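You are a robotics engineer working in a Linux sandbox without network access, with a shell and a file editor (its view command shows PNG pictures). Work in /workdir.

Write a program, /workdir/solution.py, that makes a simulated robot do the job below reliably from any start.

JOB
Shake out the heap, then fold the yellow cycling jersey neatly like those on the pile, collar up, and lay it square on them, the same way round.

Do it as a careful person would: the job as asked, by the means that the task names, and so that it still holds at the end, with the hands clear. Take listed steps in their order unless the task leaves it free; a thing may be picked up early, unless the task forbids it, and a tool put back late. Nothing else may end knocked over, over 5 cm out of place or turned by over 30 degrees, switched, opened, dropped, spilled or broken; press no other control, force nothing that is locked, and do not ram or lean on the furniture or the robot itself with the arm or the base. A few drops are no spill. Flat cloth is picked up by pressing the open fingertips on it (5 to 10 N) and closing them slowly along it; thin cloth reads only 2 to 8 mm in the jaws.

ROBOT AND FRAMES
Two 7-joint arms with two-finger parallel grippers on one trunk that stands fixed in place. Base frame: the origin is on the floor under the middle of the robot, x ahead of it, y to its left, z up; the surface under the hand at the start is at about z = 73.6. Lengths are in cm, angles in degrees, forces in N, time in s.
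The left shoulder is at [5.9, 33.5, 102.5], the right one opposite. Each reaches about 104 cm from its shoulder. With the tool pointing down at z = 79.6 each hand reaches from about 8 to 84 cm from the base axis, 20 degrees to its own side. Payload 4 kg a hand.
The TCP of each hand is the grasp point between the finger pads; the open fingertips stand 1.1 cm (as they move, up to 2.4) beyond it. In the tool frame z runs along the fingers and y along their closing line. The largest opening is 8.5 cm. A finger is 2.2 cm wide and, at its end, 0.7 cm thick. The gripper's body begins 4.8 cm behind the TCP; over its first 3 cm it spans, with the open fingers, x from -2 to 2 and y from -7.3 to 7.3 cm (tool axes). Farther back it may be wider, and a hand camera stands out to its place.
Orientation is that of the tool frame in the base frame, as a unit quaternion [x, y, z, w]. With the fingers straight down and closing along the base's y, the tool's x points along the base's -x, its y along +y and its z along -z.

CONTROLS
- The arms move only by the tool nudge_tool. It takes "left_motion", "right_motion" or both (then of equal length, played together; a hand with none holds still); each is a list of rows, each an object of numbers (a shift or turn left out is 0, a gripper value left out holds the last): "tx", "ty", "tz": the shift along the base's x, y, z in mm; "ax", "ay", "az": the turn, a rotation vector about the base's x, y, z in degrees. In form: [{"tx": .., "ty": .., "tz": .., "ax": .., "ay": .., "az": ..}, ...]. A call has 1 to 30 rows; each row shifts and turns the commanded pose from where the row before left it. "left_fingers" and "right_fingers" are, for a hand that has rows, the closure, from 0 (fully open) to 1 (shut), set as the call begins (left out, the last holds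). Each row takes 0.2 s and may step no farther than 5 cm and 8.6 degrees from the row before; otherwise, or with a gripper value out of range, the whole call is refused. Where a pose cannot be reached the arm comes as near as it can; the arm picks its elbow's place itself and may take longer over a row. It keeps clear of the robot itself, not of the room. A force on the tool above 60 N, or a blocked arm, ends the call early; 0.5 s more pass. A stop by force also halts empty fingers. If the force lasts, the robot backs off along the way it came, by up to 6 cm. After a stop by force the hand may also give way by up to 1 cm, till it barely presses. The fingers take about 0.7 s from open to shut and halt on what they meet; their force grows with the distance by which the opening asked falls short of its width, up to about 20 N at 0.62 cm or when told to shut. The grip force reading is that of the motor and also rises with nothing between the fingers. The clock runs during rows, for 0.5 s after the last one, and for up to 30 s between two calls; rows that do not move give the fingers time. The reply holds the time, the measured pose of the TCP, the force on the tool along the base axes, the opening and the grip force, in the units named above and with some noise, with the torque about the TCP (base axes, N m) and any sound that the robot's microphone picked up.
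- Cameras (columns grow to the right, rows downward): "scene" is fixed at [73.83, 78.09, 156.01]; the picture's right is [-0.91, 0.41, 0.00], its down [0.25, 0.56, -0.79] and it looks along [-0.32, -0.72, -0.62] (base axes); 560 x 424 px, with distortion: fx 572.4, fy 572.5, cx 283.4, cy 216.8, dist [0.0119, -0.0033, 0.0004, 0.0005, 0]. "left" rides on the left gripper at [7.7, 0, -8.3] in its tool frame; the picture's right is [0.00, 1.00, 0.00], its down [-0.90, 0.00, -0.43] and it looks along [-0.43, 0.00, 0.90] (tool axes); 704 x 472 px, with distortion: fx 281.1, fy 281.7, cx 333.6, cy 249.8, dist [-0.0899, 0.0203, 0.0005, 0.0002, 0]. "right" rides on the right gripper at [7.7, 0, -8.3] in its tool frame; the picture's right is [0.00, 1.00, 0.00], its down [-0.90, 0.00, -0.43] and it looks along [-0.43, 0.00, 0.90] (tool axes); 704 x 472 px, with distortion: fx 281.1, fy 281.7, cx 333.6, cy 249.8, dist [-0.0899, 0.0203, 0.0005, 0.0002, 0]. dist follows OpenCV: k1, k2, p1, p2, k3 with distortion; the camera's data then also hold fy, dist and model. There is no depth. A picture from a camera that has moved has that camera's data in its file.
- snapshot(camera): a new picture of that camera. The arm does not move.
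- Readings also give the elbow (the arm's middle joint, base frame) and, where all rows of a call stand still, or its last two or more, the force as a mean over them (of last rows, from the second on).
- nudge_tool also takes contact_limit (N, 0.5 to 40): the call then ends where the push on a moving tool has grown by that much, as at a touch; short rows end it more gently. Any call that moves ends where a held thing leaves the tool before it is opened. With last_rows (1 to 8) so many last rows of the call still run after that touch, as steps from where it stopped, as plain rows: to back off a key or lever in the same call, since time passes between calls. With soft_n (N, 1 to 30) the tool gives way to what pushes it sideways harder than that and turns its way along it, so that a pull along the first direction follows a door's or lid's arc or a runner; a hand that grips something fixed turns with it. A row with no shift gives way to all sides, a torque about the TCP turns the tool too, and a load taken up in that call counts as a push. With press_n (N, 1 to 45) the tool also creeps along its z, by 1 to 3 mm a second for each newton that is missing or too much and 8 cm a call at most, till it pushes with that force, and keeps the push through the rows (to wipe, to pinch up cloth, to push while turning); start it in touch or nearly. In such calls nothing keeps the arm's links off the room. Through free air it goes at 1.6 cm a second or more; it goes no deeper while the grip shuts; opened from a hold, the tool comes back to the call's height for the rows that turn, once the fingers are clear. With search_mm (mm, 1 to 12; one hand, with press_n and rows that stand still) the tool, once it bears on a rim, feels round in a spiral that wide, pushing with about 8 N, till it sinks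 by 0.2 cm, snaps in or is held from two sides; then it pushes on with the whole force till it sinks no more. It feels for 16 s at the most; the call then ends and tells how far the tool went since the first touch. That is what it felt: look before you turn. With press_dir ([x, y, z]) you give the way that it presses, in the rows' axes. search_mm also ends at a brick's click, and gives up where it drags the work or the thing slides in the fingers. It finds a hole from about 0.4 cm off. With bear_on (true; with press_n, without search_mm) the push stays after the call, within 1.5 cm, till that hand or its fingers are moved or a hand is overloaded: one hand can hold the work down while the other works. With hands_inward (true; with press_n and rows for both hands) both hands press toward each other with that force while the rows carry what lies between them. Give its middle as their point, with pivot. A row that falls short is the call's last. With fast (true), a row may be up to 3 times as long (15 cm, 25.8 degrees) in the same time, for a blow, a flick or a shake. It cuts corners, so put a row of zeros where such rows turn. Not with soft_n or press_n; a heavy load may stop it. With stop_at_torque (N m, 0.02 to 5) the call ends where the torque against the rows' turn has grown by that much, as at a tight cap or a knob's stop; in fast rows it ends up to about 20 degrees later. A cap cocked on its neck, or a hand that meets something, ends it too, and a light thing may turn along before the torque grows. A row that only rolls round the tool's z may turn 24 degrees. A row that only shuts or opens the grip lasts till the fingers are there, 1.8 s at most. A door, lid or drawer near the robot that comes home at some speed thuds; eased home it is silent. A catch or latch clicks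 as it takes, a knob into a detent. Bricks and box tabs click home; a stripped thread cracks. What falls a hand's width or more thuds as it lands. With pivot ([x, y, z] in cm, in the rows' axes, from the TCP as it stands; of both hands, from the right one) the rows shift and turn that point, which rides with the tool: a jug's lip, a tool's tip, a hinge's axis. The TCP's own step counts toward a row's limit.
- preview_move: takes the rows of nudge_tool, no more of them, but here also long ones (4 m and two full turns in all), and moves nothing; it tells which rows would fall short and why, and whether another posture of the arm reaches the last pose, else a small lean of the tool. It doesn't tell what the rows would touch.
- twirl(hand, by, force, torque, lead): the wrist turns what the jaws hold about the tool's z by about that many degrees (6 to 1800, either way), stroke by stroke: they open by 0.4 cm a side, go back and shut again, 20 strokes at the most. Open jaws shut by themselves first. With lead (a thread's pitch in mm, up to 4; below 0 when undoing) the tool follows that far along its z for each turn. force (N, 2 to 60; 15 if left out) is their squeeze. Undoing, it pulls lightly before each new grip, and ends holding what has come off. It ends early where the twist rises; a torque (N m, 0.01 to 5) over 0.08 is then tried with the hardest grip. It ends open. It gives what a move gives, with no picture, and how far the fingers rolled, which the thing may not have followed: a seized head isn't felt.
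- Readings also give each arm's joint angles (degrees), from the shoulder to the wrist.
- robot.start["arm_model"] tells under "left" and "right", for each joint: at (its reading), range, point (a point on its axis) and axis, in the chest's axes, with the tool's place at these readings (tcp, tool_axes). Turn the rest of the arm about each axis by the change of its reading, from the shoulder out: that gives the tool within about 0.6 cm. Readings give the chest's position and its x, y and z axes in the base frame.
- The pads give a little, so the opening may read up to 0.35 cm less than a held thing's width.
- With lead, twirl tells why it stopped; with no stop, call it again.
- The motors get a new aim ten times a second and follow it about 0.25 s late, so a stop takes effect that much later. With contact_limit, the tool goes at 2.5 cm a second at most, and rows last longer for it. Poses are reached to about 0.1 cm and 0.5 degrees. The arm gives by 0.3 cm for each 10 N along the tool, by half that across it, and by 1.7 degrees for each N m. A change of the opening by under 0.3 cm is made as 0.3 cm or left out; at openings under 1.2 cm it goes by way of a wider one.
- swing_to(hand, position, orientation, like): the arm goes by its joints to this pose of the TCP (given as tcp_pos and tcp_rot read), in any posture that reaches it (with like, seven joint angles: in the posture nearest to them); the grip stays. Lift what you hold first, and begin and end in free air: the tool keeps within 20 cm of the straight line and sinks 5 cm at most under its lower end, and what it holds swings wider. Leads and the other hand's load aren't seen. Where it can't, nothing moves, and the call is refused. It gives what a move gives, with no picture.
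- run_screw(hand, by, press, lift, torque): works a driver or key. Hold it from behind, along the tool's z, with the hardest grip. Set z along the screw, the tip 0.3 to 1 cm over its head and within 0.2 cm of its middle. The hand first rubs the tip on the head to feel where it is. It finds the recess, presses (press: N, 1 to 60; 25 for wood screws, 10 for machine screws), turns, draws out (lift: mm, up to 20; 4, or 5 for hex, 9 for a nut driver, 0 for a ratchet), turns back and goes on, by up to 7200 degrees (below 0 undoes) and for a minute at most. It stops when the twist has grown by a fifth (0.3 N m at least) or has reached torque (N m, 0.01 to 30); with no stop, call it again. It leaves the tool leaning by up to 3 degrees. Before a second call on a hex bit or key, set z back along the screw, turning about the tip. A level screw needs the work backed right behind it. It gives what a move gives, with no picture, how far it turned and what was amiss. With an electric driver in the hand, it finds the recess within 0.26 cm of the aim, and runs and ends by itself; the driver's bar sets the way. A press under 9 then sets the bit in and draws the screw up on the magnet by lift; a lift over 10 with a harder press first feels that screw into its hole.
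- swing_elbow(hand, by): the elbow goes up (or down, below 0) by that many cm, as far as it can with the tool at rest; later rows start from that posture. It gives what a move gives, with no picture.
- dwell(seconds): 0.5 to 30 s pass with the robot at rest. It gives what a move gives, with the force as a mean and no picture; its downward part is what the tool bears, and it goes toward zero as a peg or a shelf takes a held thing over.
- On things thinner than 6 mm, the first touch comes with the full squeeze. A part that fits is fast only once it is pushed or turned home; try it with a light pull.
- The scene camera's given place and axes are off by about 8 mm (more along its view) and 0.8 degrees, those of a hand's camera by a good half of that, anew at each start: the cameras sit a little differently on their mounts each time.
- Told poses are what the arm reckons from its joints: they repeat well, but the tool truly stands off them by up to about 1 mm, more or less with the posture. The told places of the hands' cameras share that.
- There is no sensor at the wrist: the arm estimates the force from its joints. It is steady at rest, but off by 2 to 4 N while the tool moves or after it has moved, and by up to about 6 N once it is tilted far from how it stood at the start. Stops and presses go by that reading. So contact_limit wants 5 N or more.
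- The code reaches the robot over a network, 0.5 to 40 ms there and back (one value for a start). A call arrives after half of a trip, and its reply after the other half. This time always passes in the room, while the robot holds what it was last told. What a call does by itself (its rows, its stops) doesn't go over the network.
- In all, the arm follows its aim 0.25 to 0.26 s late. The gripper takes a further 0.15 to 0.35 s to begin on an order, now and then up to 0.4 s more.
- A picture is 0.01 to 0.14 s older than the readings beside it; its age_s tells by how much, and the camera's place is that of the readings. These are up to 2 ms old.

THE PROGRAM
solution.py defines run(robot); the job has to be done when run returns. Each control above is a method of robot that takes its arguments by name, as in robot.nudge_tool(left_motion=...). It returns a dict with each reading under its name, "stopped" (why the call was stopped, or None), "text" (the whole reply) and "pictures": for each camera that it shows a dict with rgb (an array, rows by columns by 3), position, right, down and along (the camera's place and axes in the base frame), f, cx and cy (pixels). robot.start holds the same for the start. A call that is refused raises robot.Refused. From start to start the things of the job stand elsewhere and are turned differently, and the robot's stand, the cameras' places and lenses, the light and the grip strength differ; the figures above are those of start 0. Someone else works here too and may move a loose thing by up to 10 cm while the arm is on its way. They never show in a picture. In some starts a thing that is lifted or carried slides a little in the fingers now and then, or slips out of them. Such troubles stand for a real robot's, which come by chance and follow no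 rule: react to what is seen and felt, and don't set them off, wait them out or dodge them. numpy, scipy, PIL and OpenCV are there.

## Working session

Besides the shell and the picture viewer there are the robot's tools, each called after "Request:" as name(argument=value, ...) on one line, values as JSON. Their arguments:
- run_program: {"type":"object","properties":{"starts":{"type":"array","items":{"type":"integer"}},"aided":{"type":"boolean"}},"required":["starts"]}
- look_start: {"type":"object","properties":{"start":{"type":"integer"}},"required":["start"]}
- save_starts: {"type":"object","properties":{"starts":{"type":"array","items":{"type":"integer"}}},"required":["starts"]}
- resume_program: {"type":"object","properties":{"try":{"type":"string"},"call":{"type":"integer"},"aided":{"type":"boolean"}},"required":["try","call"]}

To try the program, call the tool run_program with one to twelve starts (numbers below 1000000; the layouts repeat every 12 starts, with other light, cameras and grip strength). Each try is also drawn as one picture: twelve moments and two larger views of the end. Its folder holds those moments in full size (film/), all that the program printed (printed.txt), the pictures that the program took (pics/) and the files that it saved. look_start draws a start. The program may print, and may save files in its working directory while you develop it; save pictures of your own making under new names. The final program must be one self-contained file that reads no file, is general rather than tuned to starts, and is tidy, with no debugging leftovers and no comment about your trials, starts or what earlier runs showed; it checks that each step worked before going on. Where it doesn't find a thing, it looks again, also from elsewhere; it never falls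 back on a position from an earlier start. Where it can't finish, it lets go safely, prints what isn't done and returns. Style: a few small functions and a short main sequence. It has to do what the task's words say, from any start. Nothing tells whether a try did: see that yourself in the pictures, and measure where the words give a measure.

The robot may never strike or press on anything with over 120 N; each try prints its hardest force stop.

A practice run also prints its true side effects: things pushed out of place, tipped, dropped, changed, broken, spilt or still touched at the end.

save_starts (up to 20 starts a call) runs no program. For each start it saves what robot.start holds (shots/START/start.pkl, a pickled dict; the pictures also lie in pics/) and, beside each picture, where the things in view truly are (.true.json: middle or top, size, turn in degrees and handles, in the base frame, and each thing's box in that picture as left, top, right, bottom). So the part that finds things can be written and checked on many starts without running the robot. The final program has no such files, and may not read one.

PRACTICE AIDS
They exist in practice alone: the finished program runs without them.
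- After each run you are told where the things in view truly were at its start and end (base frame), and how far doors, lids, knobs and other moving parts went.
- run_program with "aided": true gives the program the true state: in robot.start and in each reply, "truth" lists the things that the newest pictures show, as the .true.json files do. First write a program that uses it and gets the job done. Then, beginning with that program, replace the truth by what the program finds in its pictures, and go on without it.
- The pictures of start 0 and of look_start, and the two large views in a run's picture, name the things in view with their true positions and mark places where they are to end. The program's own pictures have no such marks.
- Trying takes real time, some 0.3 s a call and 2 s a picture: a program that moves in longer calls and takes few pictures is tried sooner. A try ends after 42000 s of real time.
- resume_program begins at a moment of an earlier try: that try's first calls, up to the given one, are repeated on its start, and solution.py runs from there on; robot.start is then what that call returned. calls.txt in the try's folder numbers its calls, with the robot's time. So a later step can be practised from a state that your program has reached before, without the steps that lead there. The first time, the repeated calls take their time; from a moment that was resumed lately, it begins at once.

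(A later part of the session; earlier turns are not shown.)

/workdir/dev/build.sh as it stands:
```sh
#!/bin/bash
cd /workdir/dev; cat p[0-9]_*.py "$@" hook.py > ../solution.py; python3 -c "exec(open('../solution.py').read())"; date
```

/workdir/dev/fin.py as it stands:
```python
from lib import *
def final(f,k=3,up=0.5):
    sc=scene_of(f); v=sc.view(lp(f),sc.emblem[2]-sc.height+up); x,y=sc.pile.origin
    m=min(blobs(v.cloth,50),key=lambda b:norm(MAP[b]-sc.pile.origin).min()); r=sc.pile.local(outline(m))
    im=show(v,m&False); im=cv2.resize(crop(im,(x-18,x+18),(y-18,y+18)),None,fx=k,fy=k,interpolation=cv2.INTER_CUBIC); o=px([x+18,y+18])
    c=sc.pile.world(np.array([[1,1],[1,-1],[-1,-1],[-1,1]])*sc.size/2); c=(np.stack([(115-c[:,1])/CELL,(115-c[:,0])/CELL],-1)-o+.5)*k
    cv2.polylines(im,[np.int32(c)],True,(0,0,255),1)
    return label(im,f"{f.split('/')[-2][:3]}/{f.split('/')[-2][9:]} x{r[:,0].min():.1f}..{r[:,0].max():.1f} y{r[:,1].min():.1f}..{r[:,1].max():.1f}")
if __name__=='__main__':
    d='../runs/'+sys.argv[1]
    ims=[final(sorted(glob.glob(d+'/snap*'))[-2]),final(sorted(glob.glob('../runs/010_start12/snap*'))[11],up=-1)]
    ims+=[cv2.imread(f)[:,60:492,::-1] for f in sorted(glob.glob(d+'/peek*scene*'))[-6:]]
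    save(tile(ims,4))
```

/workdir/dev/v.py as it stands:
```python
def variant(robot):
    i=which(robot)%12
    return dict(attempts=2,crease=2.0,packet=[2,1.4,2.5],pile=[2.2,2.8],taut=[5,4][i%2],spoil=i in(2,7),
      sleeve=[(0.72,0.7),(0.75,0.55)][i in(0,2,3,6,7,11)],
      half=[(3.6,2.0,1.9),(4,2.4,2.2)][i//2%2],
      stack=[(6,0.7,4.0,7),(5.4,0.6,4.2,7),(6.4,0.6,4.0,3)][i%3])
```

```bash
cd /workdir/dev; cat p7_fold.py p8_main.py
```

```text
# ---------------------------------------------------------------- folding

def fold_grip(scene, at, toward, reach, tilt, arc):
    """A grip on an edge that carries it along the bearing `toward`, over a crease that lies `reach` away."""
    path = []
    for share in np.linspace(0, 1, 7)[1:]:
        back, up = reach * direction(180 * share)
        place = np.r_[at + (reach - back) * direction(toward), scene.height + arc * up + 2.5 * np.sqrt(share)]
        path.append((place, 0, -tilt * share * direction(toward)))
    return grip(np.r_[at, scene.height], toward, path, hinge=direction(toward + 90))


def take_hold(scene, sight, choose, take=pinch, **options):
    """Pinch the jersey in the way that choose makes of a sight; after a miss, look anew and bite deeper."""
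    for deeper in (0, 0.3, 0.7, 1.2):
        way = choose(sight, deeper)
        if take(scene, way, sight, **options):
            return way
        sight = scene.look()
    raise Setback("the jersey could not be pinched")


def side_way(scene, side, creased, sight, deeper):
    """Hem corner and sleeve of one side, each with one finger on the table, go over onto the back."""
    body, ring, length = measure_body(sight.mask, scene.edge.angle, creased)
    grips = []
    for along, spare, arc in ((rim(ring, 0, 1, side * 0.65 * scene.size[1]) - 2.2, 2.3, 0.7), (-VAR["sleeve"][0] * length, 1.9, VAR["sleeve"][1])):
        out = abs(rim(ring, 1, side, along)) - 0.45 - deeper
        grips.append(fold_grip(scene, body.world([along, side * out]), body.angle - 90 * side,
                               max(out - spare - scene.size[1] / 2, 1), 50, arc))
    return plan(grips, 4.0)


def crease_error(scene, sight, creased):
    """How far the creased sides stray from the width of the pile."""
    _, ring, length = measure_body(sight.mask, scene.edge.angle, creased)
    return max(abs(side * rim(ring, 1, side, along) - scene.size[1] / 2)
               for side in creased for along in np.linspace(-3, 6 - length, 30))


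def fold_sides(scene, sight):
    """Fold both sides, sleeves and all, onto the back."""
    creased = []
    for side in (1, -1):
        way = take_hold(scene, sight, partial(side_way, scene, side, creased))
        carry(scene.arms, way.stations[1:], step=3)
        peek(scene.arms)
        let_go(scene.arms, HANDS, 2.5)
        creased.append(side)
        sight = scene.look()
        if crease_error(scene, sight, creased) > VAR["crease"]:
            raise Setback("a side is not folded straight")
    return sight


def half_way(scene, sight, deeper):
    """Both shoulders go over onto the hem."""
    opening, bite, inset = VAR["half"]
    body, ring, length = measure_body(sight.mask, scene.edge.angle, (1, -1))
    grips = []
    for side in (1, -1):
        across = rim(ring, 1, side, 6 - length) - side * inset
        along = rim(ring, 0, -1, across) + bite + deeper
        grips.append(fold_grip(scene, body.world([along, across]), body.angle, -length / 2 - along - 1.8, 30, 0.6))
    return plan(grips, opening)


def packet_errors(scene, sight):
    """How far the folded jersey is off the pile's size, how far anything sticks out, and how far off its emblem is."""
    packet, size = fit_rectangle(sight.mask, scene.edge.angle)
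    emblem = np.inf if sight.emblem is None else norm(packet.local(sight.emblem) - scene.pile.local(scene.emblem[:2]))
    return np.array([abs(size - scene.size - 0.7).max(), (abs(packet.local(outline(sight.mask))) - size / 2).max(), emblem])


def fold_in_half(scene, sight):
    """Fold the collar end over onto the hem, which brings collar and emblem to the top."""
    way = take_hold(scene, sight, partial(half_way, scene), thickness=0.9, least=0.19)
    carry(scene.arms, way.stations[1:], step=3.5)
    peek(scene.arms)
    let_go(scene.arms, HANDS, 2.5, 4 * scene.edge.axes[0])
    scene.jersey_at = scene.jersey_at + scene.size[0] / 2 * scene.edge.axes[0]
    sight = scene.look(1.2)
    if (packet_errors(scene, sight) > VAR["packet"]).any():
        raise Setback("the folded jersey is not neat")
    return sight


# ---------------------------------------------------------------- onto the pile

def stack_way(scene, sight, deeper):
    """The folded jersey is lifted by both sides of its collar end, hangs, and is trailed onto the pile."""
    opening, outside, depth, dip = VAR["stack"]
    packet, size = fit_rectangle(sight.mask, scene.edge.angle)
    ring, along, reach = packet.local(outline(sight.mask)), size[0] / 2 - depth, size[0] - depth
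    turn, top, grips = wrap(scene.pile.angle - packet.angle), scene.emblem[2] + 1.0, []
    for side in (1, -1):
        across = rim(ring, 1, side, along) - side * (opening / 2 - outside + deeper)
        held = across - 0.3 * side
        path = [(np.r_[packet.world([along - back * reach, held]), level + up * reach], 0, [lean, -side * dip] @ packet.axes)
                for back, up, level, lean in ((0.33, 0.42, scene.height, 0), (0.5, 0.85, scene.height, 25), (0.7, 1.3, top, 25))]
        path += [(np.r_[scene.pile.world([along + 0.3 - back * reach, held]), top + up * reach], turn,
                  [25 * min(up, 1), -side * max(38 - 70 * up, dip)] @ scene.pile.axes)
                 for back, up in ((1.1, 1.3), (1.1, 1.02), (0.85, 0.87), (0.5, 0.74), (0.2, 0.47), (0.05, 0.22), (0, 0.06))]
        grips.append(grip(np.r_[packet.world([along, across]), scene.height], packet.angle - 90 * side, path, dip=dip))
    return plan(grips, min(opening + 2 * deeper, FULL_OPENING))


def left_behind(scene, hand, at):
    """How much cloth the hand still sees on the table, beyond the place from which it has lifted a corner."""
    beyond = box_mask(Frame(at[:2] + 2 * scene.edge.axes[0], scene.edge.angle), [6, 16])
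    return area(scene.view(scene.arms.picture(hand), 0.3).cloth & beyond)


def lift_packet(scene, way, sight):
    """Pinch and raise the collar end; tells whether all its layers came along, and lays it back if not."""
    if not pinch(scene, way, sight, thickness=1.0):
        return False
    peek(scene.arms)
    stopped = scene.arms.follow(way.stations[1:2], step=2.5)
    peek(scene.arms)
    if not stopped and all(scene.arms.holds(hand) and left_behind(scene, hand, way.holds[hand].at) < 2.5 for hand in HANDS):
        return True
    scene.arms.follow([shifted(way.stations[0], 1.2 * UP)], step=2.5)
    let_go(scene.arms, HANDS, 3)
    return False


def pile_errors(scene):
    """How far anything stands out beyond the pile, and how far the top emblem is from that of the pile."""
    view, pile = scene.view_pile(1.5)
    emblem = find_print(view.ink, pile)
    if emblem is None:
        return np.full(2, np.inf)
    return np.array([(abs(scene.pile.local(outline(pile))) - scene.size / 2).max(), norm(emblem - scene.emblem[:2])])


def stack(scene, sight):
    """Lay the folded jersey square on the pile."""
    arms = scene.arms
    way = take_hold(scene, sight, partial(stack_way, scene), lift_packet)
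    carry(arms, way.stations[2:5], step=3.5)
    moved = np.r_[scene.track_pile([arms.picture(hand) for hand in HANDS]), 0]
    scene.jersey_at = scene.pile.origin
    carry(arms, [shifted(station, moved) for station in way.stations[5:]], step=2.5)
    peek(arms)
    let_go(arms, HANDS, 3)
    if (pile_errors(scene) > VAR["pile"]).any() or VAR.pop("spoil", 0):
        raise Setback("the jersey does not lie square on the pile")


# ---------------------------------------------------------------- after a setback

def put_down(scene):
    """Lower whatever the hands still hold onto the work place, and let go."""
    arms = scene.arms
    holding = [hand for hand in HANDS if arms.holds(hand)]
    if holding:
        scene.jersey_at = work_place(scene).world([20, 0])
        start = arms.shifted(HANDS)
        goal = np.r_[scene.jersey_at - np.mean([start[hand][0][:2] for hand in holding], 0),
                     scene.height - min(start[hand][0][2] for hand in HANDS)]
        arms.follow([shifted(start, goal * [share, share, 1] + 40 * UP) for share in (0.3, 1)])
        arms.follow([arms.shifted(holding, -31 * UP)])
    let_go(arms, HANDS, FULL_OPENING)


def take_off_pile(scene):
    """Pull the jersey off the pile if it was laid there or hides the pile's emblem."""
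    laid = norm(scene.jersey_at - scene.pile.origin) < 1
    for share in (0, 0.6, 1):
        view, cloth = scene.view_pile(0)
        if not cloth.any() or not laid and find_emblem(view, scene.emblem[:2]) is not None:
            return
        spot = scene.pile.world(share * unit(scene.pile.local(MAP[cloth]).mean(0)) * (scene.size / 2 - 3))
        if draw_out(scene, None, np.r_[spot, scene.emblem[2]], scene.edge.axes[0], -scene.side, thickness=2):
            return


def clear_hands(arms):
    arms.follow([arms.shifted(HANDS)], opening=FULL_OPENING)
    arms.travel(raised())


# ---------------------------------------------------------------- the job

def fold_and_stack(scene):
    for attempt in range(VAR.get("attempts", MOST_ATTEMPTS)):
        try:
            if attempt:
                take_off_pile(scene)
            sight = spread(scene)
            sight = fold_sides(scene, sight)
            sight = fold_in_half(scene, sight)
            return stack(scene, sight)
        except Setback as setback:
            print("Setback:", setback)
            put_down(scene)
    raise Unfinished("every attempt had a setback")


def run(robot):
    scene = Scene(Arms(robot))
    try:
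        scene.survey()
        fold_and_stack(scene)
        print("The jersey is folded and lies on the pile.")
    except (Unfinished, Setback, robot.Refused) as reason:
        print("Not done: the jersey does not lie neatly folded on the pile;", reason)
    with suppress(Setback):
        clear_hands(scene.arms)
```

```bash
cd /workdir/dev; mkdir -p bak16; cp p[0-9]_*.py v.py hook.py bak16/; ./build.sh which.py v.py; cat dig.sh
```

```text
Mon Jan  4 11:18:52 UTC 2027
for d in $(ls -d ../runs/$1_start* | sort -V); do echo -n "${d##*start}: "; grep "^> \|^   = \|^! \|MOVED\|REFUSED\|Error" $d/log.txt | grep -v "plan\|> .*_error\|> lies\|> spread" | sed 's/ (after #/@/; s/)$//; s/^> //; s/^ *= [a-z_]* /=/; s/REFUSED.*/REF/; s/^! .*Setback(/!/' | cut -c1-40 | tr '\n' ' '; grep -o "^  #[0-9]* \[[0-9]*s" $d/log.txt | tail -1; done
```

Request:
run_program(starts=[24,25,26,27,28,29,30,31,32,33,34,35], aided=true)

```text
start 24: the program ran to its end; ended at 619 s after 259 calls; force stops 0; side effects: none; picture: runs/016_start24/film.png
truly, at the start (base frame, cm): yellow cycling jersey middle [53.4, 10.8, 77.1], its own corners (two of the hem, then the upper outer ends) [[54.0, 4.3, 73.7], [50.9, 10.6, 73.7], [57.4, 20.7, 73.7], [57.8, 12.1, 73.7]], the middle of its top edge [55.9, 11.7, 81.2], 17% lying open; folded yellow jersey middle [50.5, -21.5, 76.7], turned -86.0 degrees; folded yellow jersey middle [51.4, -20.9, 74.6], turned -89.0 degrees
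truly, at the end (base frame, cm): yellow cycling jersey middle [58.1, 18.9, 74.0], its own corners (two of the hem, then the upper outer ends) [[83.3, 36.4, 73.7], [83.8, 1.7, 74.3], [48.9, -0.3, 73.7], [47.5, 35.8, 74.3]], the middle of its top edge [36.2, 18.6, 73.8], 93% lying open
Setback: the jaws are empty
Setback: the hands could not get to their places
Not done: the jersey does not lie neatly folded on the pile; every attempt had a setback

start 25: the program ran to its end; ended at 468 s after 215 calls; force stops 0; side effects: none; picture: runs/016_start25/film.png
truly, at the start (base frame, cm): yellow cycling jersey middle [60.5, 2.0, 77.5], its own corners (two of the hem, then the upper outer ends) [[65.4, -2.2, 74.2], [58.9, 0.1, 74.2], [56.5, 11.9, 74.2], [62.8, 5.9, 74.1]], the middle of its top edge [61.7, 4.4, 81.6], 17% lying open; folded yellow jersey middle [49.8, -29.1, 77.1], turned -90.0 degrees; folded yellow jersey middle [50.7, -29.0, 75.0], turned -92.0 degrees
truly, at the end (base frame, cm): yellow cycling jersey middle [49.3, -29.4, 79.6], its own corners (two of the hem, then the upper outer ends) [[62.5, -23.0, 79.1], [59.1, -32.9, 78.8], [51.0, -38.3, 79.2], [45.4, -21.7, 79.1]], the middle of its top edge [58.2, -28.0, 78.7], 28% lying open
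The jersey is folded and lies on the pile.

start 26: the program ran to its end; ended at 454 s after 204 calls; force stops 0; side effects: none; picture: runs/016_start26/film.png
truly, at the start (base frame, cm): yellow cycling jersey middle [65.1, -15.5, 77.4], its own corners (two of the hem, then the upper outer ends) [[67.7, -21.4, 74.1], [62.8, -16.5, 74.1], [65.7, -4.9, 74.1], [68.8, -12.9, 74.0]], the middle of its top edge [67.2, -13.8, 81.6], 17% lying open; folded yellow jersey middle [62.6, -40.8, 77.1], turned -95.0 degrees; folded yellow jersey middle [63.5, -40.5, 75.0], turned -98.0 degrees
truly, at the end (base frame, cm): yellow cycling jersey middle [64.0, -0.9, 74.6], its own corners (two of the hem, then the upper outer ends) [[88.4, 5.9, 75.0], [87.4, -17.0, 74.1], [55.0, -16.8, 74.0], [54.7, 6.2, 75.7]], the middle of its top edge [42.9, 2.6, 74.1], 73% lying open
Setback: a side is not folded straight
Setback: a side is not folded straight
Not done: the jersey does not lie neatly folded on the pile; every attempt had a setback

start 27: the program ran to its end; ended at 673 s after 284 calls; force stops 0; side effects: none; picture: runs/016_start27/film.png
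truly, at the start (base frame, cm): yellow cycling jersey middle [62.7, 18.5, 77.7], its own corners (two of the hem, then the upper outer ends) [[66.5, 13.2, 74.4], [60.7, 17.1, 74.4], [61.2, 29.0, 74.4], [65.9, 21.8, 74.3]], the middle of its top edge [64.4, 20.6, 81.8], 17% lying open; folded yellow jersey middle [48.0, -8.3, 77.3], turned -94.0 degrees; folded yellow jersey middle [48.9, -8.3, 75.2], turned -96.0 degrees
truly, at the end (base frame, cm): yellow cycling jersey middle [56.0, 27.3, 75.0], its own corners (two of the hem, then the upper outer ends) [[80.4, 35.0, 75.2], [78.6, 24.4, 76.0], [44.8, 15.9, 76.2], [45.0, 34.0, 75.3]], the middle of its top edge [34.9, 26.1, 74.4], 55% lying open
Setback: a side is not folded straight
Setback: a side is not folded straight
Not done: the jersey does not lie neatly folded on the pile; every attempt had a setback

start 28: the program ran to its end; ended at 432 s after 193 calls; force stops 0; side effects: none; picture: runs/016_start28/film.png
truly, at the start (base frame, cm): yellow cycling jersey middle [58.0, 5.3, 76.9], its own corners (two of the hem, then the upper outer ends) [[62.9, 1.0, 73.5], [56.4, 3.4, 73.5], [54.3, 15.2, 73.5], [60.4, 9.2, 73.4]], the middle of its top edge [59.3, 7.7, 81.0], 17% lying open; folded yellow jersey middle [54.5, -20.7, 76.5], turned -89.0 degrees; folded yellow jersey middle [55.4, -20.8, 74.4], turned -91.0 degrees
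truly, at the end (base frame, cm): yellow cycling jersey middle [54.3, -21.1, 79.2], its own corners (two of the hem, then the upper outer ends) [[65.7, -16.7, 78.9], [61.8, -24.1, 78.4], [55.6, -24.8, 78.0], [51.2, -12.4, 78.4]], the middle of its top edge [62.9, -19.4, 78.1], 25% lying open
The jersey is folded and lies on the pile.

start 29: the program ran to its end; ended at 426 s after 195 calls; force stops 0; side effects: none; picture: runs/016_start29/film.png
truly, at the start (base frame, cm): yellow cycling jersey middle [53.8, 15.2, 78.2], its own corners (two of the hem, then the upper outer ends) [[58.3, 10.5, 74.8], [52.0, 13.5, 74.8], [50.9, 25.4, 74.8], [56.5, 18.8, 74.8]], the middle of its top edge [55.3, 17.5, 82.3], 17% lying open; folded yellow jersey middle [48.3, -15.5, 77.8], turned -98.0 degrees; folded yellow jersey middle [49.3, -15.9, 75.7], turned -100.0 degrees
truly, at the end (base frame, cm): yellow cycling jersey middle [48.9, -16.0, 80.8], its own corners (two of the hem, then the upper outer ends) [[59.3, -13.4, 80.0], [55.1, -19.9, 80.4], [48.7, -27.9, 80.7], [46.7, -6.3, 80.7]], the middle of its top edge [57.9, -15.0, 79.8], 24% lying open
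The jersey is folded and lies on the pile.

start 30: the program ran to its end; ended at 626 s after 284 calls; force stops 0; side effects: none; picture: runs/016_start30/film.png
truly, at the start (base frame, cm): yellow cycling jersey middle [55.8, 7.6, 77.2], its own corners (two of the hem, then the upper outer ends) [[56.9, 1.2, 73.8], [53.4, 7.1, 73.8], [59.1, 17.7, 73.8], [60.1, 9.1, 73.8]], the middle of its top edge [58.2, 8.7, 81.3], 17% lying open; folded yellow jersey middle [54.1, -21.9, 76.8], turned -107.0 degrees; folded yellow jersey middle [55.0, -22.4, 74.7], turned -109.0 degrees
truly, at the end (base frame, cm): yellow cycling jersey middle [56.9, 27.0, 76.1], its own corners (two of the hem, then the upper outer ends) [[65.5, 25.4, 73.8], [61.8, 28.7, 80.2], [59.1, 26.0, 74.9], [58.1, 11.2, 74.1]], the middle of its top edge [54.3, 33.2, 73.8], 24% lying open
Setback: the jersey does not lie square on the pile
Setback: stopped in row 6 (right hand): the held thing left the tool; the commanded pose is now the measured one
Not done: the jersey does not lie neatly folded on the pile; every attempt had a setback

start 31: the program ran to its end; ended at 456 s after 220 calls; force stops 0; side effects: none; picture: runs/016_start31/film.png
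truly, at the start (base frame, cm): yellow cycling jersey middle [55.6, -24.4, 78.4], its own corners (two of the hem, then the upper outer ends) [[59.9, -29.3, 75.0], [53.8, -26.1, 75.0], [53.2, -14.1, 75.0], [58.5, -20.9, 75.0]], the middle of its top edge [57.2, -22.2, 82.5], 17% lying open; folded yellow jersey middle [44.7, -49.1, 78.0], turned -99.0 degrees; folded yellow jersey middle [45.7, -49.3, 75.9], turned -102.0 degrees
truly, at the end (base frame, cm): yellow cycling jersey middle [43.1, 3.9, 78.4], its own corners (two of the hem, then the upper outer ends) [[37.9, 8.3, 75.0], [38.1, -1.6, 75.0], [43.7, 2.7, 76.3], [46.7, 5.3, 75.0]], the middle of its top edge [46.4, -0.9, 75.9], 16% lying open
Setback: the jersey does not lie square on the pile
Setback: stopped in row 25 (left hand): the arm was blocked (hand on the other arm); the commanded pose is now the measured one
Not done: the jersey does not lie neatly folded on the pile; every attempt had a setback

start 32: the program ran to its end; ended at 417 s after 198 calls; force stops 0; side effects: none; picture: runs/016_start32/film.png
truly, at the start (base frame, cm): yellow cycling jersey middle [55.3, 1.6, 76.5], its own corners (two of the hem, then the upper outer ends) [[59.4, -3.4, 73.2], [53.4, 0.1, 73.2], [53.1, 12.0, 73.2], [58.2, 5.1, 73.1]], the middle of its top edge [56.8, 3.8, 80.6], 17% lying open; folded yellow jersey middle [43.0, -25.5, 76.1], turned -94.0 degrees; folded yellow jersey middle [44.0, -25.0, 74.0], turned -97.0 degrees
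truly, at the end (base frame, cm): yellow cycling jersey middle [42.6, -25.8, 78.8], its own corners (two of the hem, then the upper outer ends) [[53.9, -21.1, 78.9], [49.8, -29.9, 78.1], [43.3, -34.4, 79.6], [42.6, -18.4, 78.1]], the middle of its top edge [51.3, -28.1, 77.8], 26% lying open
The jersey is folded and lies on the pile.

start 33: the program ran to its end; ended at 407 s after 199 calls; force stops 0; side effects: none; picture: runs/016_start33/film.png
truly, at the start (base frame, cm): yellow cycling jersey middle [54.8, -1.1, 78.4], its own corners (two of the hem, then the upper outer ends) [[57.1, -7.2, 75.1], [52.5, -2.0, 75.1], [56.0, 9.4, 75.1], [58.7, 1.3, 75.0]], the middle of its top edge [57.0, 0.4, 82.5], 17% lying open; folded yellow jersey middle [46.4, -30.0, 78.0], turned -101.0 degrees; folded yellow jersey middle [47.4, -30.4, 76.0], turned -103.0 degrees
truly, at the end (base frame, cm): yellow cycling jersey middle [46.1, -30.7, 80.5], its own corners (two of the hem, then the upper outer ends) [[58.8, -27.6, 80.7], [54.6, -38.3, 80.6], [44.4, -39.2, 80.8], [46.0, -24.1, 80.0]], the middle of its top edge [54.5, -31.9, 79.7], 27% lying open
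The jersey is folded and lies on the pile.

start 34: the program ran to its end; ended at 711 s after 326 calls; force stops 0; side effects: none; picture: runs/016_start34/film.png
truly, at the start (base frame, cm): yellow cycling jersey middle [53.2, -7.3, 76.9], its own corners (two of the hem, then the upper outer ends) [[56.6, -12.8, 73.5], [51.1, -8.5, 73.5], [52.6, 3.3, 73.5], [56.7, -4.3, 73.5]], the middle of its top edge [55.1, -5.4, 81.0], 17% lying open; folded yellow jersey middle [42.4, -32.1, 76.5], turned -99.0 degrees; folded yellow jersey middle [43.3, -32.5, 74.4], turned -102.0 degrees
truly, at the end (base frame, cm): yellow cycling jersey middle [41.9, 14.8, 74.0], its own corners (two of the hem, then the upper outer ends) [[63.2, 33.0, 73.5], [64.7, -2.6, 74.2], [33.4, -10.8, 73.8], [35.9, 37.3, 77.2]], the middle of its top edge [40.3, 15.8, 74.1], 69% lying open
Setback: a side is not folded straight
Setback: the jersey would not lie flat
Not done: the jersey does not lie neatly folded on the pile; every attempt had a setback

start 35: the program ran to its end; ended at 843 s after 380 calls; force stops 0; side effects: none; picture: runs/016_start35/film.png
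truly, at the start (base frame, cm): yellow cycling jersey middle [54.0, -13.8, 78.5], its own corners (two of the hem, then the upper outer ends) [[56.6, -19.7, 75.1], [51.8, -14.7, 75.1], [54.8, -3.2, 75.1], [57.8, -11.2, 75.1]], the middle of its top edge [56.2, -12.1, 82.6], 17% lying open; folded yellow jersey middle [46.3, -38.0, 78.1], turned -94.0 degrees; folded yellow jersey middle [47.2, -37.7, 76.0], turned -97.0 degrees
truly, at the end (base frame, cm): yellow cycling jersey middle [52.4, -0.5, 76.2], its own corners (two of the hem, then the upper outer ends) [[67.5, -12.0, 77.0], [66.0, 6.5, 75.8], [36.8, 9.2, 76.4], [49.1, -6.6, 75.3]], the middle of its top edge [37.4, -0.5, 75.3], 56% lying open
Setback: the jersey would not lie flat
Setback: the jersey would not lie flat
Not done: the jersey does not lie neatly folded on the pile; every attempt had a setback
```

```bash
cd /workdir/dev; bash dig.sh 016; cat looks.py stages.py ends.py
```

```text
24: draw_out@32 open_out@48 pull_taut@56 open_out@67 pull_taut@75 !'the jaws are empty' !'the jaws are empty' !'the jaws are empty' put_down@77 take_off_pile@81 draw_out@89 open_out@105 pull_taut@113 open_out@124 pull_taut@133 =0.0 lay_by_hem@144 =1.0 draw_out@161 draw_out@177 open_out@194 pull_taut@203 open_out@214 pull_taut@222 =0.0 lay_by_hem@233 =1.0 side_way@250 put_down@253   #259 [4142s
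25: draw_out@35 open_out@51 pull_taut@59 open_out@70 pull_taut@79 =0.0 lay_by_hem@90 =1.0 side_way@107 =0.4 side_way@126 =1.2 fold_in_half@146 =[0.  0.9 0.6] stack@183 stack_way@183 left_behind@199 =0.0 left_behind@200 =0.0 =[2.  1.2]   #215 [3117s
26: draw_out@42 open_out@58 pull_taut@66 open_out@77 pull_taut@85 =0.0 lay_by_hem@96 =0.0 open_out@113 pull_taut@121 =0.0 lay_by_hem@132 =1.0 side_way@149 =5.5 put_down@169 take_off_pile@171 =1.0 side_way@179 =2.1 put_down@199   #204 [2524s
27: draw_out@32 open_out@48 pull_taut@56 draw_out@67 open_out@83 pull_taut@91 open_out@102 pull_taut@110 =0.0 lay_by_hem@121 =1.0 side_way@138 =3.1 put_down@158 take_off_pile@160 draw_out@168 open_out@184 pull_taut@192 open_out@203 pull_taut@211 =0.0 lay_by_hem@222 =1.0 side_way@239 =1.7 side_way@258 =2.1 put_down@279   #284 [4236s
28: draw_out@32 open_out@48 pull_taut@56 open_out@67 pull_taut@75 =0.0 lay_by_hem@86 =1.0 side_way@103 =1.3 side_way@122 =0.8 fold_in_half@142 =[0.5 0.6 0.5] stack@162 stack_way@162 left_behind@177 =0.0 left_behind@178 =0.0 =[1.6 1.9]   #193 [3067s
29: draw_out@32 open_out@48 pull_taut@56 open_out@67 pull_taut@75 =0.0 lay_by_hem@86 =1.0 side_way@103 =1.3 side_way@123 =1.5 fold_in_half@143 =[0.8 1.2 1. ] stack@163 stack_way@163 left_behind@179 =0.0 left_behind@180 =0.0 =[1.7 1.6]   #195 [3142s
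30: draw_out@32 open_out@48 pull_taut@56 open_out@67 pull_taut@75 =0.0 lay_by_hem@86 =1.0 side_way@103 =0.7 side_way@123 =0.9 fold_in_half@144 =[1.5 0.8 0.4] stack@166 stack_way@166 left_behind@182 =0.0 left_behind@183 =0.0 =[3.2 1.1] !'the jersey does not lie square on the  put_down@196 take_off_pile@198 draw_out@201 draw_out@218 draw_out@234 open_out@250 pull_taut@258 =0.0 lay_by_hem@269 !'stopped in row 6 (right hand): the hel !'stopped in row 6 (right hand): the hel put_down@277   #284 [4360s
31: draw_out@42 open_out@58 pull_taut@66 open_out@77 pull_taut@85 =0.0 lay_by_hem@96 =1.0 side_way@113 =1.0 side_way@133 =1.2 fold_in_half@153 =[0.9 1.2 0.6] stack@173 stack_way@173 left_behind@189 =0.0 left_behind@190 =0.0 =[1.5 1.1] !'the jersey does not lie square on the  put_down@203 take_off_pile@205 draw_out@208 !'stopped in row 25 (left hand): the arm !'stopped in row 25 (left hand): the arm put_down@213   #220 [3167s
32: draw_out@35 open_out@51 pull_taut@59 open_out@70 pull_taut@78 =0.0 lay_by_hem@89 =1.0 side_way@106 =0.7 side_way@126 =0.6 fold_in_half@146 =[0.5 0.5 0.7] stack@166 stack_way@166 left_behind@182 =0.0 left_behind@183 =0.0 =[0.8 1.1]   #198 [3227s
33: draw_out@35 open_out@51 pull_taut@59 open_out@70 pull_taut@78 =0.0 lay_by_hem@89 =1.0 side_way@106 =0.8 side_way@126 =0.9 fold_in_half@147 =[0.7 0.4 0.7] stack@168 stack_way@168 left_behind@183 =0.0 left_behind@184 =0.0 =[1.7 0.8]   #199 [2829s
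34: draw_out@35 open_out@51 pull_taut@59 open_out@70 pull_taut@78 =0.0 lay_by_hem@89 =1.0 side_way@106 =1.2 side_way@126 =2.2 put_down@147 take_off_pile@149 draw_out@157 open_out@173 pull_taut@181 open_out@192 pull_taut@200 draw_out@211 open_out@228 pull_taut@236 =0.0 lay_by_hem@247 draw_out@265 open_out@282 pull_taut@291 open_out@302 pull_taut@310 =0.0 !'the jersey would not lie flat' put_down@321   #326 [4904s
35: draw_out@35 open_out@51 pull_taut@59 open_out@70 pull_taut@78 draw_out@89 open_out@105 pull_taut@113 open_out@124 pull_taut@132 draw_out@143 open_out@159 pull_taut@168 open_out@179 pull_taut@188 !'the jersey would not lie flat' put_down@199 take_off_pile@201 draw_out@209 open_out@225 pull_taut@234 draw_out@245 open_out@261 pull_taut@270 open_out@281 pull_taut@290 draw_out@301 open_out@318 pull_taut@327 open_out@338 pull_taut@346 =0.0 lay_by_hem@357 =0.0 !'the jersey would not lie flat' put_down@375   #380 [5291s
"""looks.py RUN [starts] : one row per start, one fused top view per look"""
from lib import *
def pairs(d):
    fs=sorted(glob.glob(d+'/snap*.pkl')); n=lambda f:int(os.path.basename(f)[4:7])
    return [(a,b) for a,b in zip(fs,fs[1:]) if n(b)==n(a)+1 and '_left' in a and '_right' in b]
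def sights(d,above=0.7):
    for a,b in pairs(d):
        sc=scene_of(b)
        if sc.pile is None or lp(a).position[2]<sc.height+33: continue
        yield sc,sc.find_jersey([lp(a),lp(b)],above),b
if __name__=='__main__':
    run=sys.argv[1]; ds=sorted(glob.glob(f'../runs/{run}_start*'),key=lambda d:int(d.split('start')[1]))
    sl=eval('slice('+os.environ.get('SL','None')+')'); k=float(os.environ.get('K',.7)); cols=int(os.environ.get('C',2))
    if len(sys.argv)>2: ds=[d for d in ds if d.split('start')[1] in sys.argv[2:]]
    rows=[]
    for d in ds:
        ims=[]
        for sc,si,f in list(sights(d))[sl]:
            if si is None: continue
            p=MAP[si.mask]; x,y=(p.min(0)+p.max(0))/2; x=max(x,40)
            v=max(si.views,key=lambda v:v.seen[si.mask].sum())
            im=cv2.resize(crop(show(v,si.mask),(x-29,x+29),(y-32,y+32)),None,fx=k,fy=k,interpolation=cv2.INTER_AREA)
            ims.append(label(im,d.split('start')[1]+' #'+os.path.basename(f)[4:7]))
        if ims: rows.append(tile(ims,len(ims)))
    save(tile(rows,cols))
"""stages.py RUN starts : the last look before each of the named steps, large, with a 5 cm grid of dots"""
from lib import *
import re
from looks import pairs
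def before(d,names):
    ps=pairs(d); out=[]
    for m in re.finditer(r'^> (\w+) \(after #(\d+)',open(d+'/log.txt').read(),re.M):
        if m[1] in names:
            c=[p for p in ps if int(os.path.basename(p[1])[4:7])<=int(m[2])]
            if c: a,b=c[-1]; sc=scene_of(b); out.append((m[1],sc,sc.find_jersey([lp(a),lp(b)],0.7),b))
    return out
if __name__=='__main__':
    k=float(os.environ.get('K',1.5)); rows=[]; W=float(os.environ.get('W',23))
    for s in sys.argv[2:]:
        d=f'../runs/{sys.argv[1]}_start{s}'; ims=[]; c=None
        for n,sc,si,f in before(d,os.environ.get('N','fold_side fold_in_half stack').split()):
            p=MAP[si.mask]; c=(p.min(0)+p.max(0))/2 if c is None else c; x,y=c
            v=min(si.views,key=lambda v:v.rgb[si.mask&v.seen].mean()+1000*(~v.seen[si.mask]).mean())
            fr,size=fit_rectangle(si.mask,sc.edge.angle)
            im=show(v,si.mask&False); im[::20,::20]=0
            im=cv2.resize(crop(im,(x-27,x+27),(y-W,y+W)),None,fx=k,fy=k,interpolation=cv2.INTER_CUBIC)
            ims.append(label(im,f'{s} #{os.path.basename(f)[4:7]} {size.round(1)} {fr.angle:.0f}'))
        if ims: rows.append(tile(ims,len(ims)))
    save(tile(rows,int(os.environ.get('C',1))))
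"""ends.py RUN [starts]: final top view and film end for each start"""
from lib import *
from fin import final
run=sys.argv[1]; ds=sorted(glob.glob(f'../runs/{run}_start*'),key=lambda d:int(d.split('start')[1])); ims=[]; S=int(os.environ.get('S',400))
if len(sys.argv)>2: ds=[d for d in ds if d.split('start')[1] in sys.argv[2:]]
for d in ds:
    f=sorted(glob.glob(d+'/snap*'))[-1]; sc=scene_of(f); T=pickle.load(open(f,'rb')).get('truth') or []
    t=[t for t in T if 'neck' in t]; p=sorted([x for x in T if x['name'].startswith('folded')],key=lambda x:-x['centre'][2])
    if t:
        t=t[0]; fr=Frame(p[0]['centre'][:2],p[0]['yaw']+90) if p else sc.pile
        print(d[-7:],'corners',fr.local(np.array(t['corners'])[:,:2]).round(1).tolist(),'neck',fr.local(t['neck'][:2]).round(1),'top',round(t['top_z']-sc.height-4.2,1),t['lies_open'])
    ims.append(cv2.resize(final(f,up=1.5),(S,S),interpolation=cv2.INTER_AREA))
    im=cv2.imread(sorted(glob.glob(d+'/film/*'))[-1])[:,:,::-1]; r,g,b=np.moveaxis(im.astype(float),-1,0)
    m=ndimage.binary_opening((g-b>0.55*g)&(g>0.72*r)&(g>60),iterations=3); l,n=ndimage.label(m); c=ndimage.center_of_mass(l==np.argmax(np.bincount(l.ravel())[1:])+1) if n else (200,320)
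    ims.append(cv2.resize(cv2.getRectSubPix(np.ascontiguousarray(im),(230,230),(c[1],c[0])),(S,S),interpolation=cv2.INTER_CUBIC))
save(tile(ims,int(os.environ.get('C',4))))
```

```bash
cd /workdir/dev; python3 ends.py 016 25 28 29 32 33
```

```text
start25 corners [[-11.6, 9.6], [-9.3, -12.1], [9.4, -10.8], [12.8, 10.1]] neck [8.4 0.9] top 5.2 0.28
start28 corners [[-7.6, -11.7], [10.0, -9.1], [11.5, 9.2], [-11.9, 7.9]] neck [8.4 1.1] top 5.4 0.25
start29 corners [[-10.3, 8.1], [-6.6, -11.9], [11.4, -9.2], [11.0, 8.9]] neck [9.4 1.8] top 5.7 0.24
start32 corners [[-11.0, 10.4], [-9.6, -10.6], [9.3, -10.1], [10.9, 8.3]] neck [ 8.5 -2. ] top 4.6 0.26
start33 corners [[-10.0, -11.2], [10.6, -10.3], [11.2, 10.0], [-10.6, 10.2]] neck [ 8.2 -0.1] top 4.7 0.27
```

View /workdir/tmp/a.png

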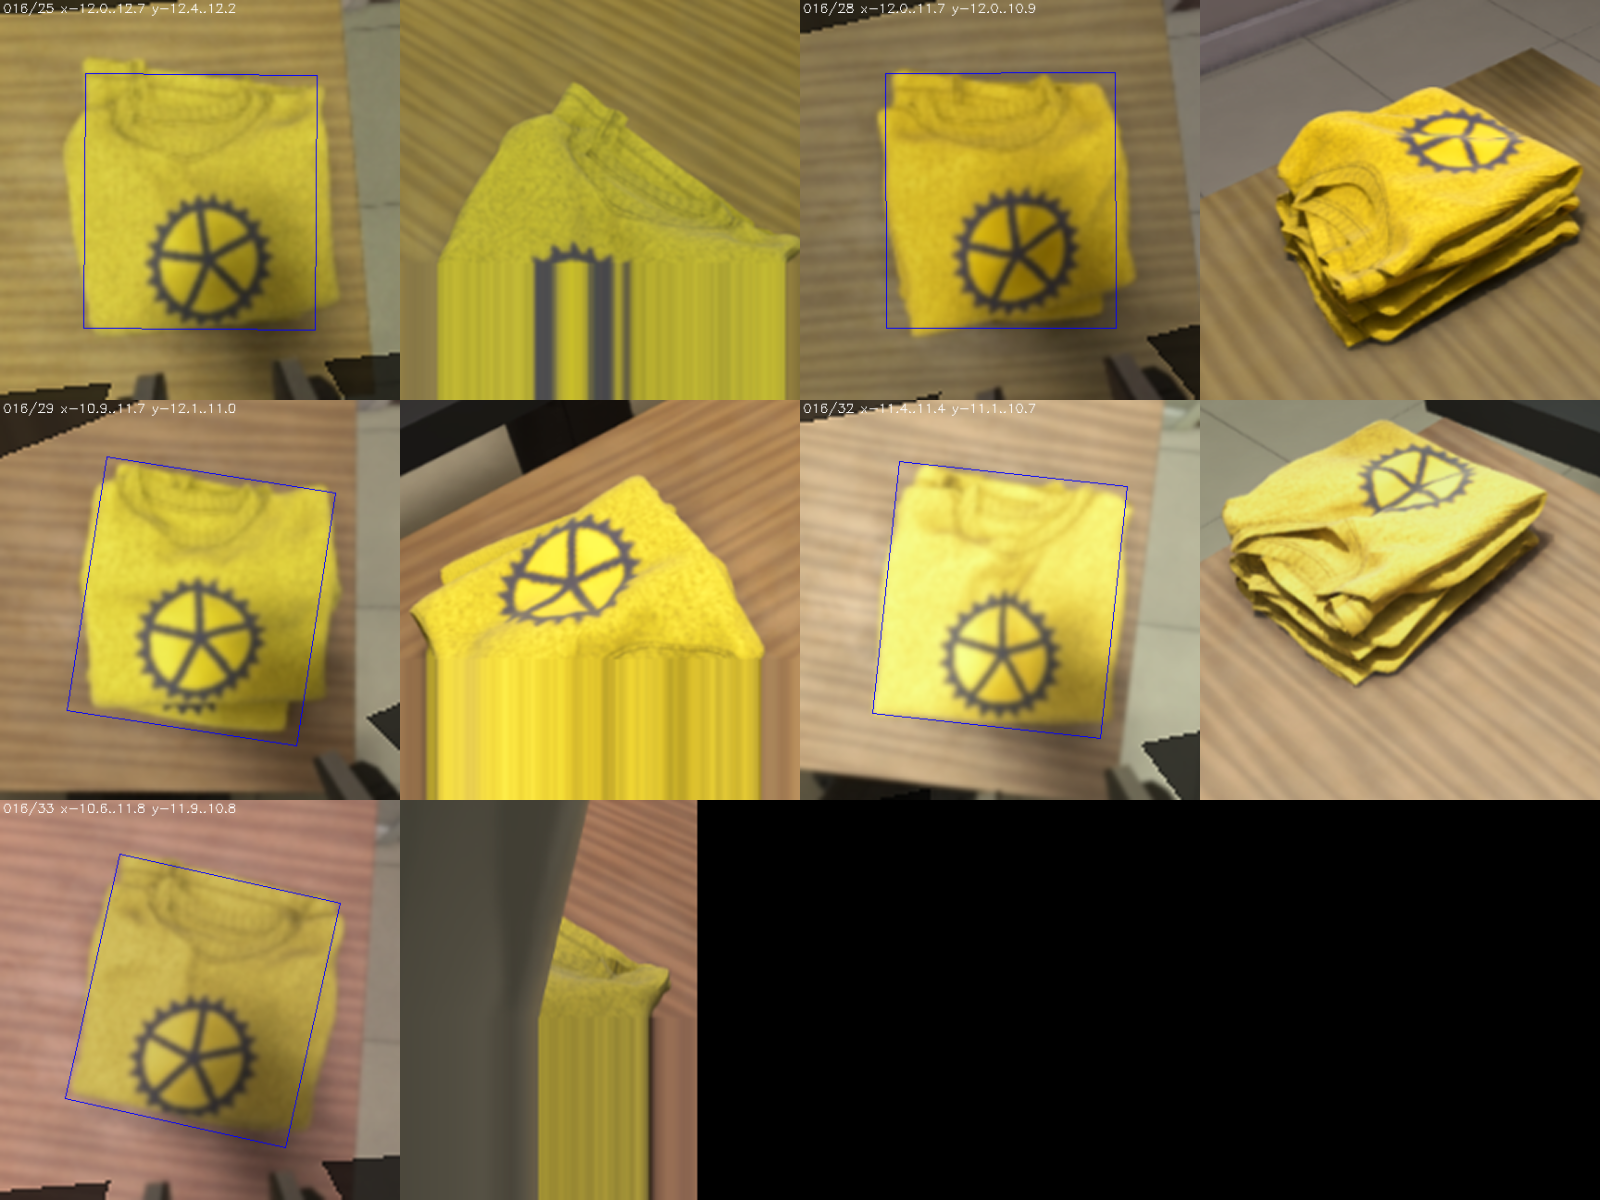

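```bash
cd /workdir/dev; N="side_way fold_in_half stack" K=1.6 W=25 python3 stages.py 016 25 28 29 30; for s in 25 28 29 30 31 32 33; do echo $s; grep "peek\|snap" ../runs/016_start$s/log.txt | awk '{print $1,$2,$NF}' | tail -22 | tr '\n' ' '; echo; done
```

```text
25
#138 peek 78.2) #145 snap 78.2) #146 snap 78.2) #150 snap 78.2) #151 snap 78.2) #161 snap 78.3) #162 snap 78.3) #166 snap 78.3) #167 snap 78.3) #175 peek 78.2) #182 snap 78.5) #183 snap 78.5) #186 snap 78.5) #187 snap 78.5) #195 peek 78.6) #199 peek 85.0) #200 snap 85.0) #201 snap 85.0) #203 snap 107.5) #204 snap 107.5) #208 peek 83.5) #213 snap 83.4) 
28
#121 snap 76.7) #122 snap 76.7) #126 snap 76.7) #127 snap 76.7) #134 peek 77.1) #141 snap 77.0) #142 snap 77.0) #146 snap 77.0) #147 snap 77.0) #154 peek 77.1) #161 snap 77.1) #162 snap 77.1) #165 snap 77.1) #166 snap 77.1) #173 peek 77.3) #177 peek 83.8) #178 snap 83.8) #179 snap 83.8) #181 snap 105.4) #182 snap 105.4) #186 peek 82.7) #191 snap 82.9) 
29
#122 snap 78.3) #123 snap 78.3) #127 snap 78.3) #128 snap 78.3) #135 peek 78.0) #142 snap 78.7) #143 snap 78.7) #147 snap 78.7) #148 snap 78.7) #155 peek 79.0) #162 snap 78.9) #163 snap 78.9) #167 snap 78.9) #168 snap 78.9) #175 peek 79.5) #179 peek 85.5) #180 snap 85.5) #181 snap 85.5) #183 snap 107.9) #184 snap 107.9) #188 peek 84.7) #193 snap 84.6) 
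30
#182 peek 85.1) #183 snap 85.1) #184 snap 85.1) #186 snap 106.9) #187 snap 106.9) #191 peek 83.3) #196 snap 82.9) #201 snap 82.9) #217 snap 80.6) #218 snap 80.6) #221 snap 80.6) #233 snap 78.4) #234 snap 78.4) #237 snap 78.4) #249 snap 79.5) #250 snap 79.5) #253 snap 79.5) #254 snap 79.5) #268 snap 76.2) #269 snap 76.2) #272 snap 76.2) #273 snap 76.2) 
31
#133 snap 78.7) #137 snap 78.7) #138 snap 78.7) #145 peek 79.6) #152 snap 79.3) #153 snap 79.3) #157 snap 79.3) #158 snap 79.3) #165 peek 80.9) #172 snap 79.1) #173 snap 79.1) #177 snap 79.1) #178 snap 79.1) #185 peek 79.1) #189 peek 85.6) #190 snap 85.7) #191 snap 85.7) #193 snap 107.3) #194 snap 107.3) #198 peek 83.8) #203 snap 83.1) #208 snap 83.1) 
32
#125 snap 76.7) #126 snap 76.7) #130 snap 76.7) #131 snap 76.7) #138 peek 77.1) #145 snap 76.6) #146 snap 76.6) #150 snap 76.6) #151 snap 76.6) #158 peek 77.3) #165 snap 78.2) #166 snap 78.2) #170 snap 78.2) #171 snap 78.2) #178 peek 77.9) #182 peek 84.8) #183 snap 84.8) #184 snap 84.8) #186 snap 107.0) #187 snap 107.0) #191 peek 82.7) #196 snap 81.8) 
33
#125 snap 78.3) #126 snap 78.3) #130 snap 78.3) #131 snap 78.3) #139 peek 80.0) #146 snap 78.2) #147 snap 78.2) #151 snap 78.2) #152 snap 78.2) #160 peek 79.7) #167 snap 78.9) #168 snap 78.9) #171 snap 78.9) #172 snap 78.9) #179 peek 79.8) #183 peek 86.3) #184 snap 86.3) #185 snap 86.3) #187 snap 107.5) #188 snap 107.5) #192 peek 83.6) #197 snap 83.8) 
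```

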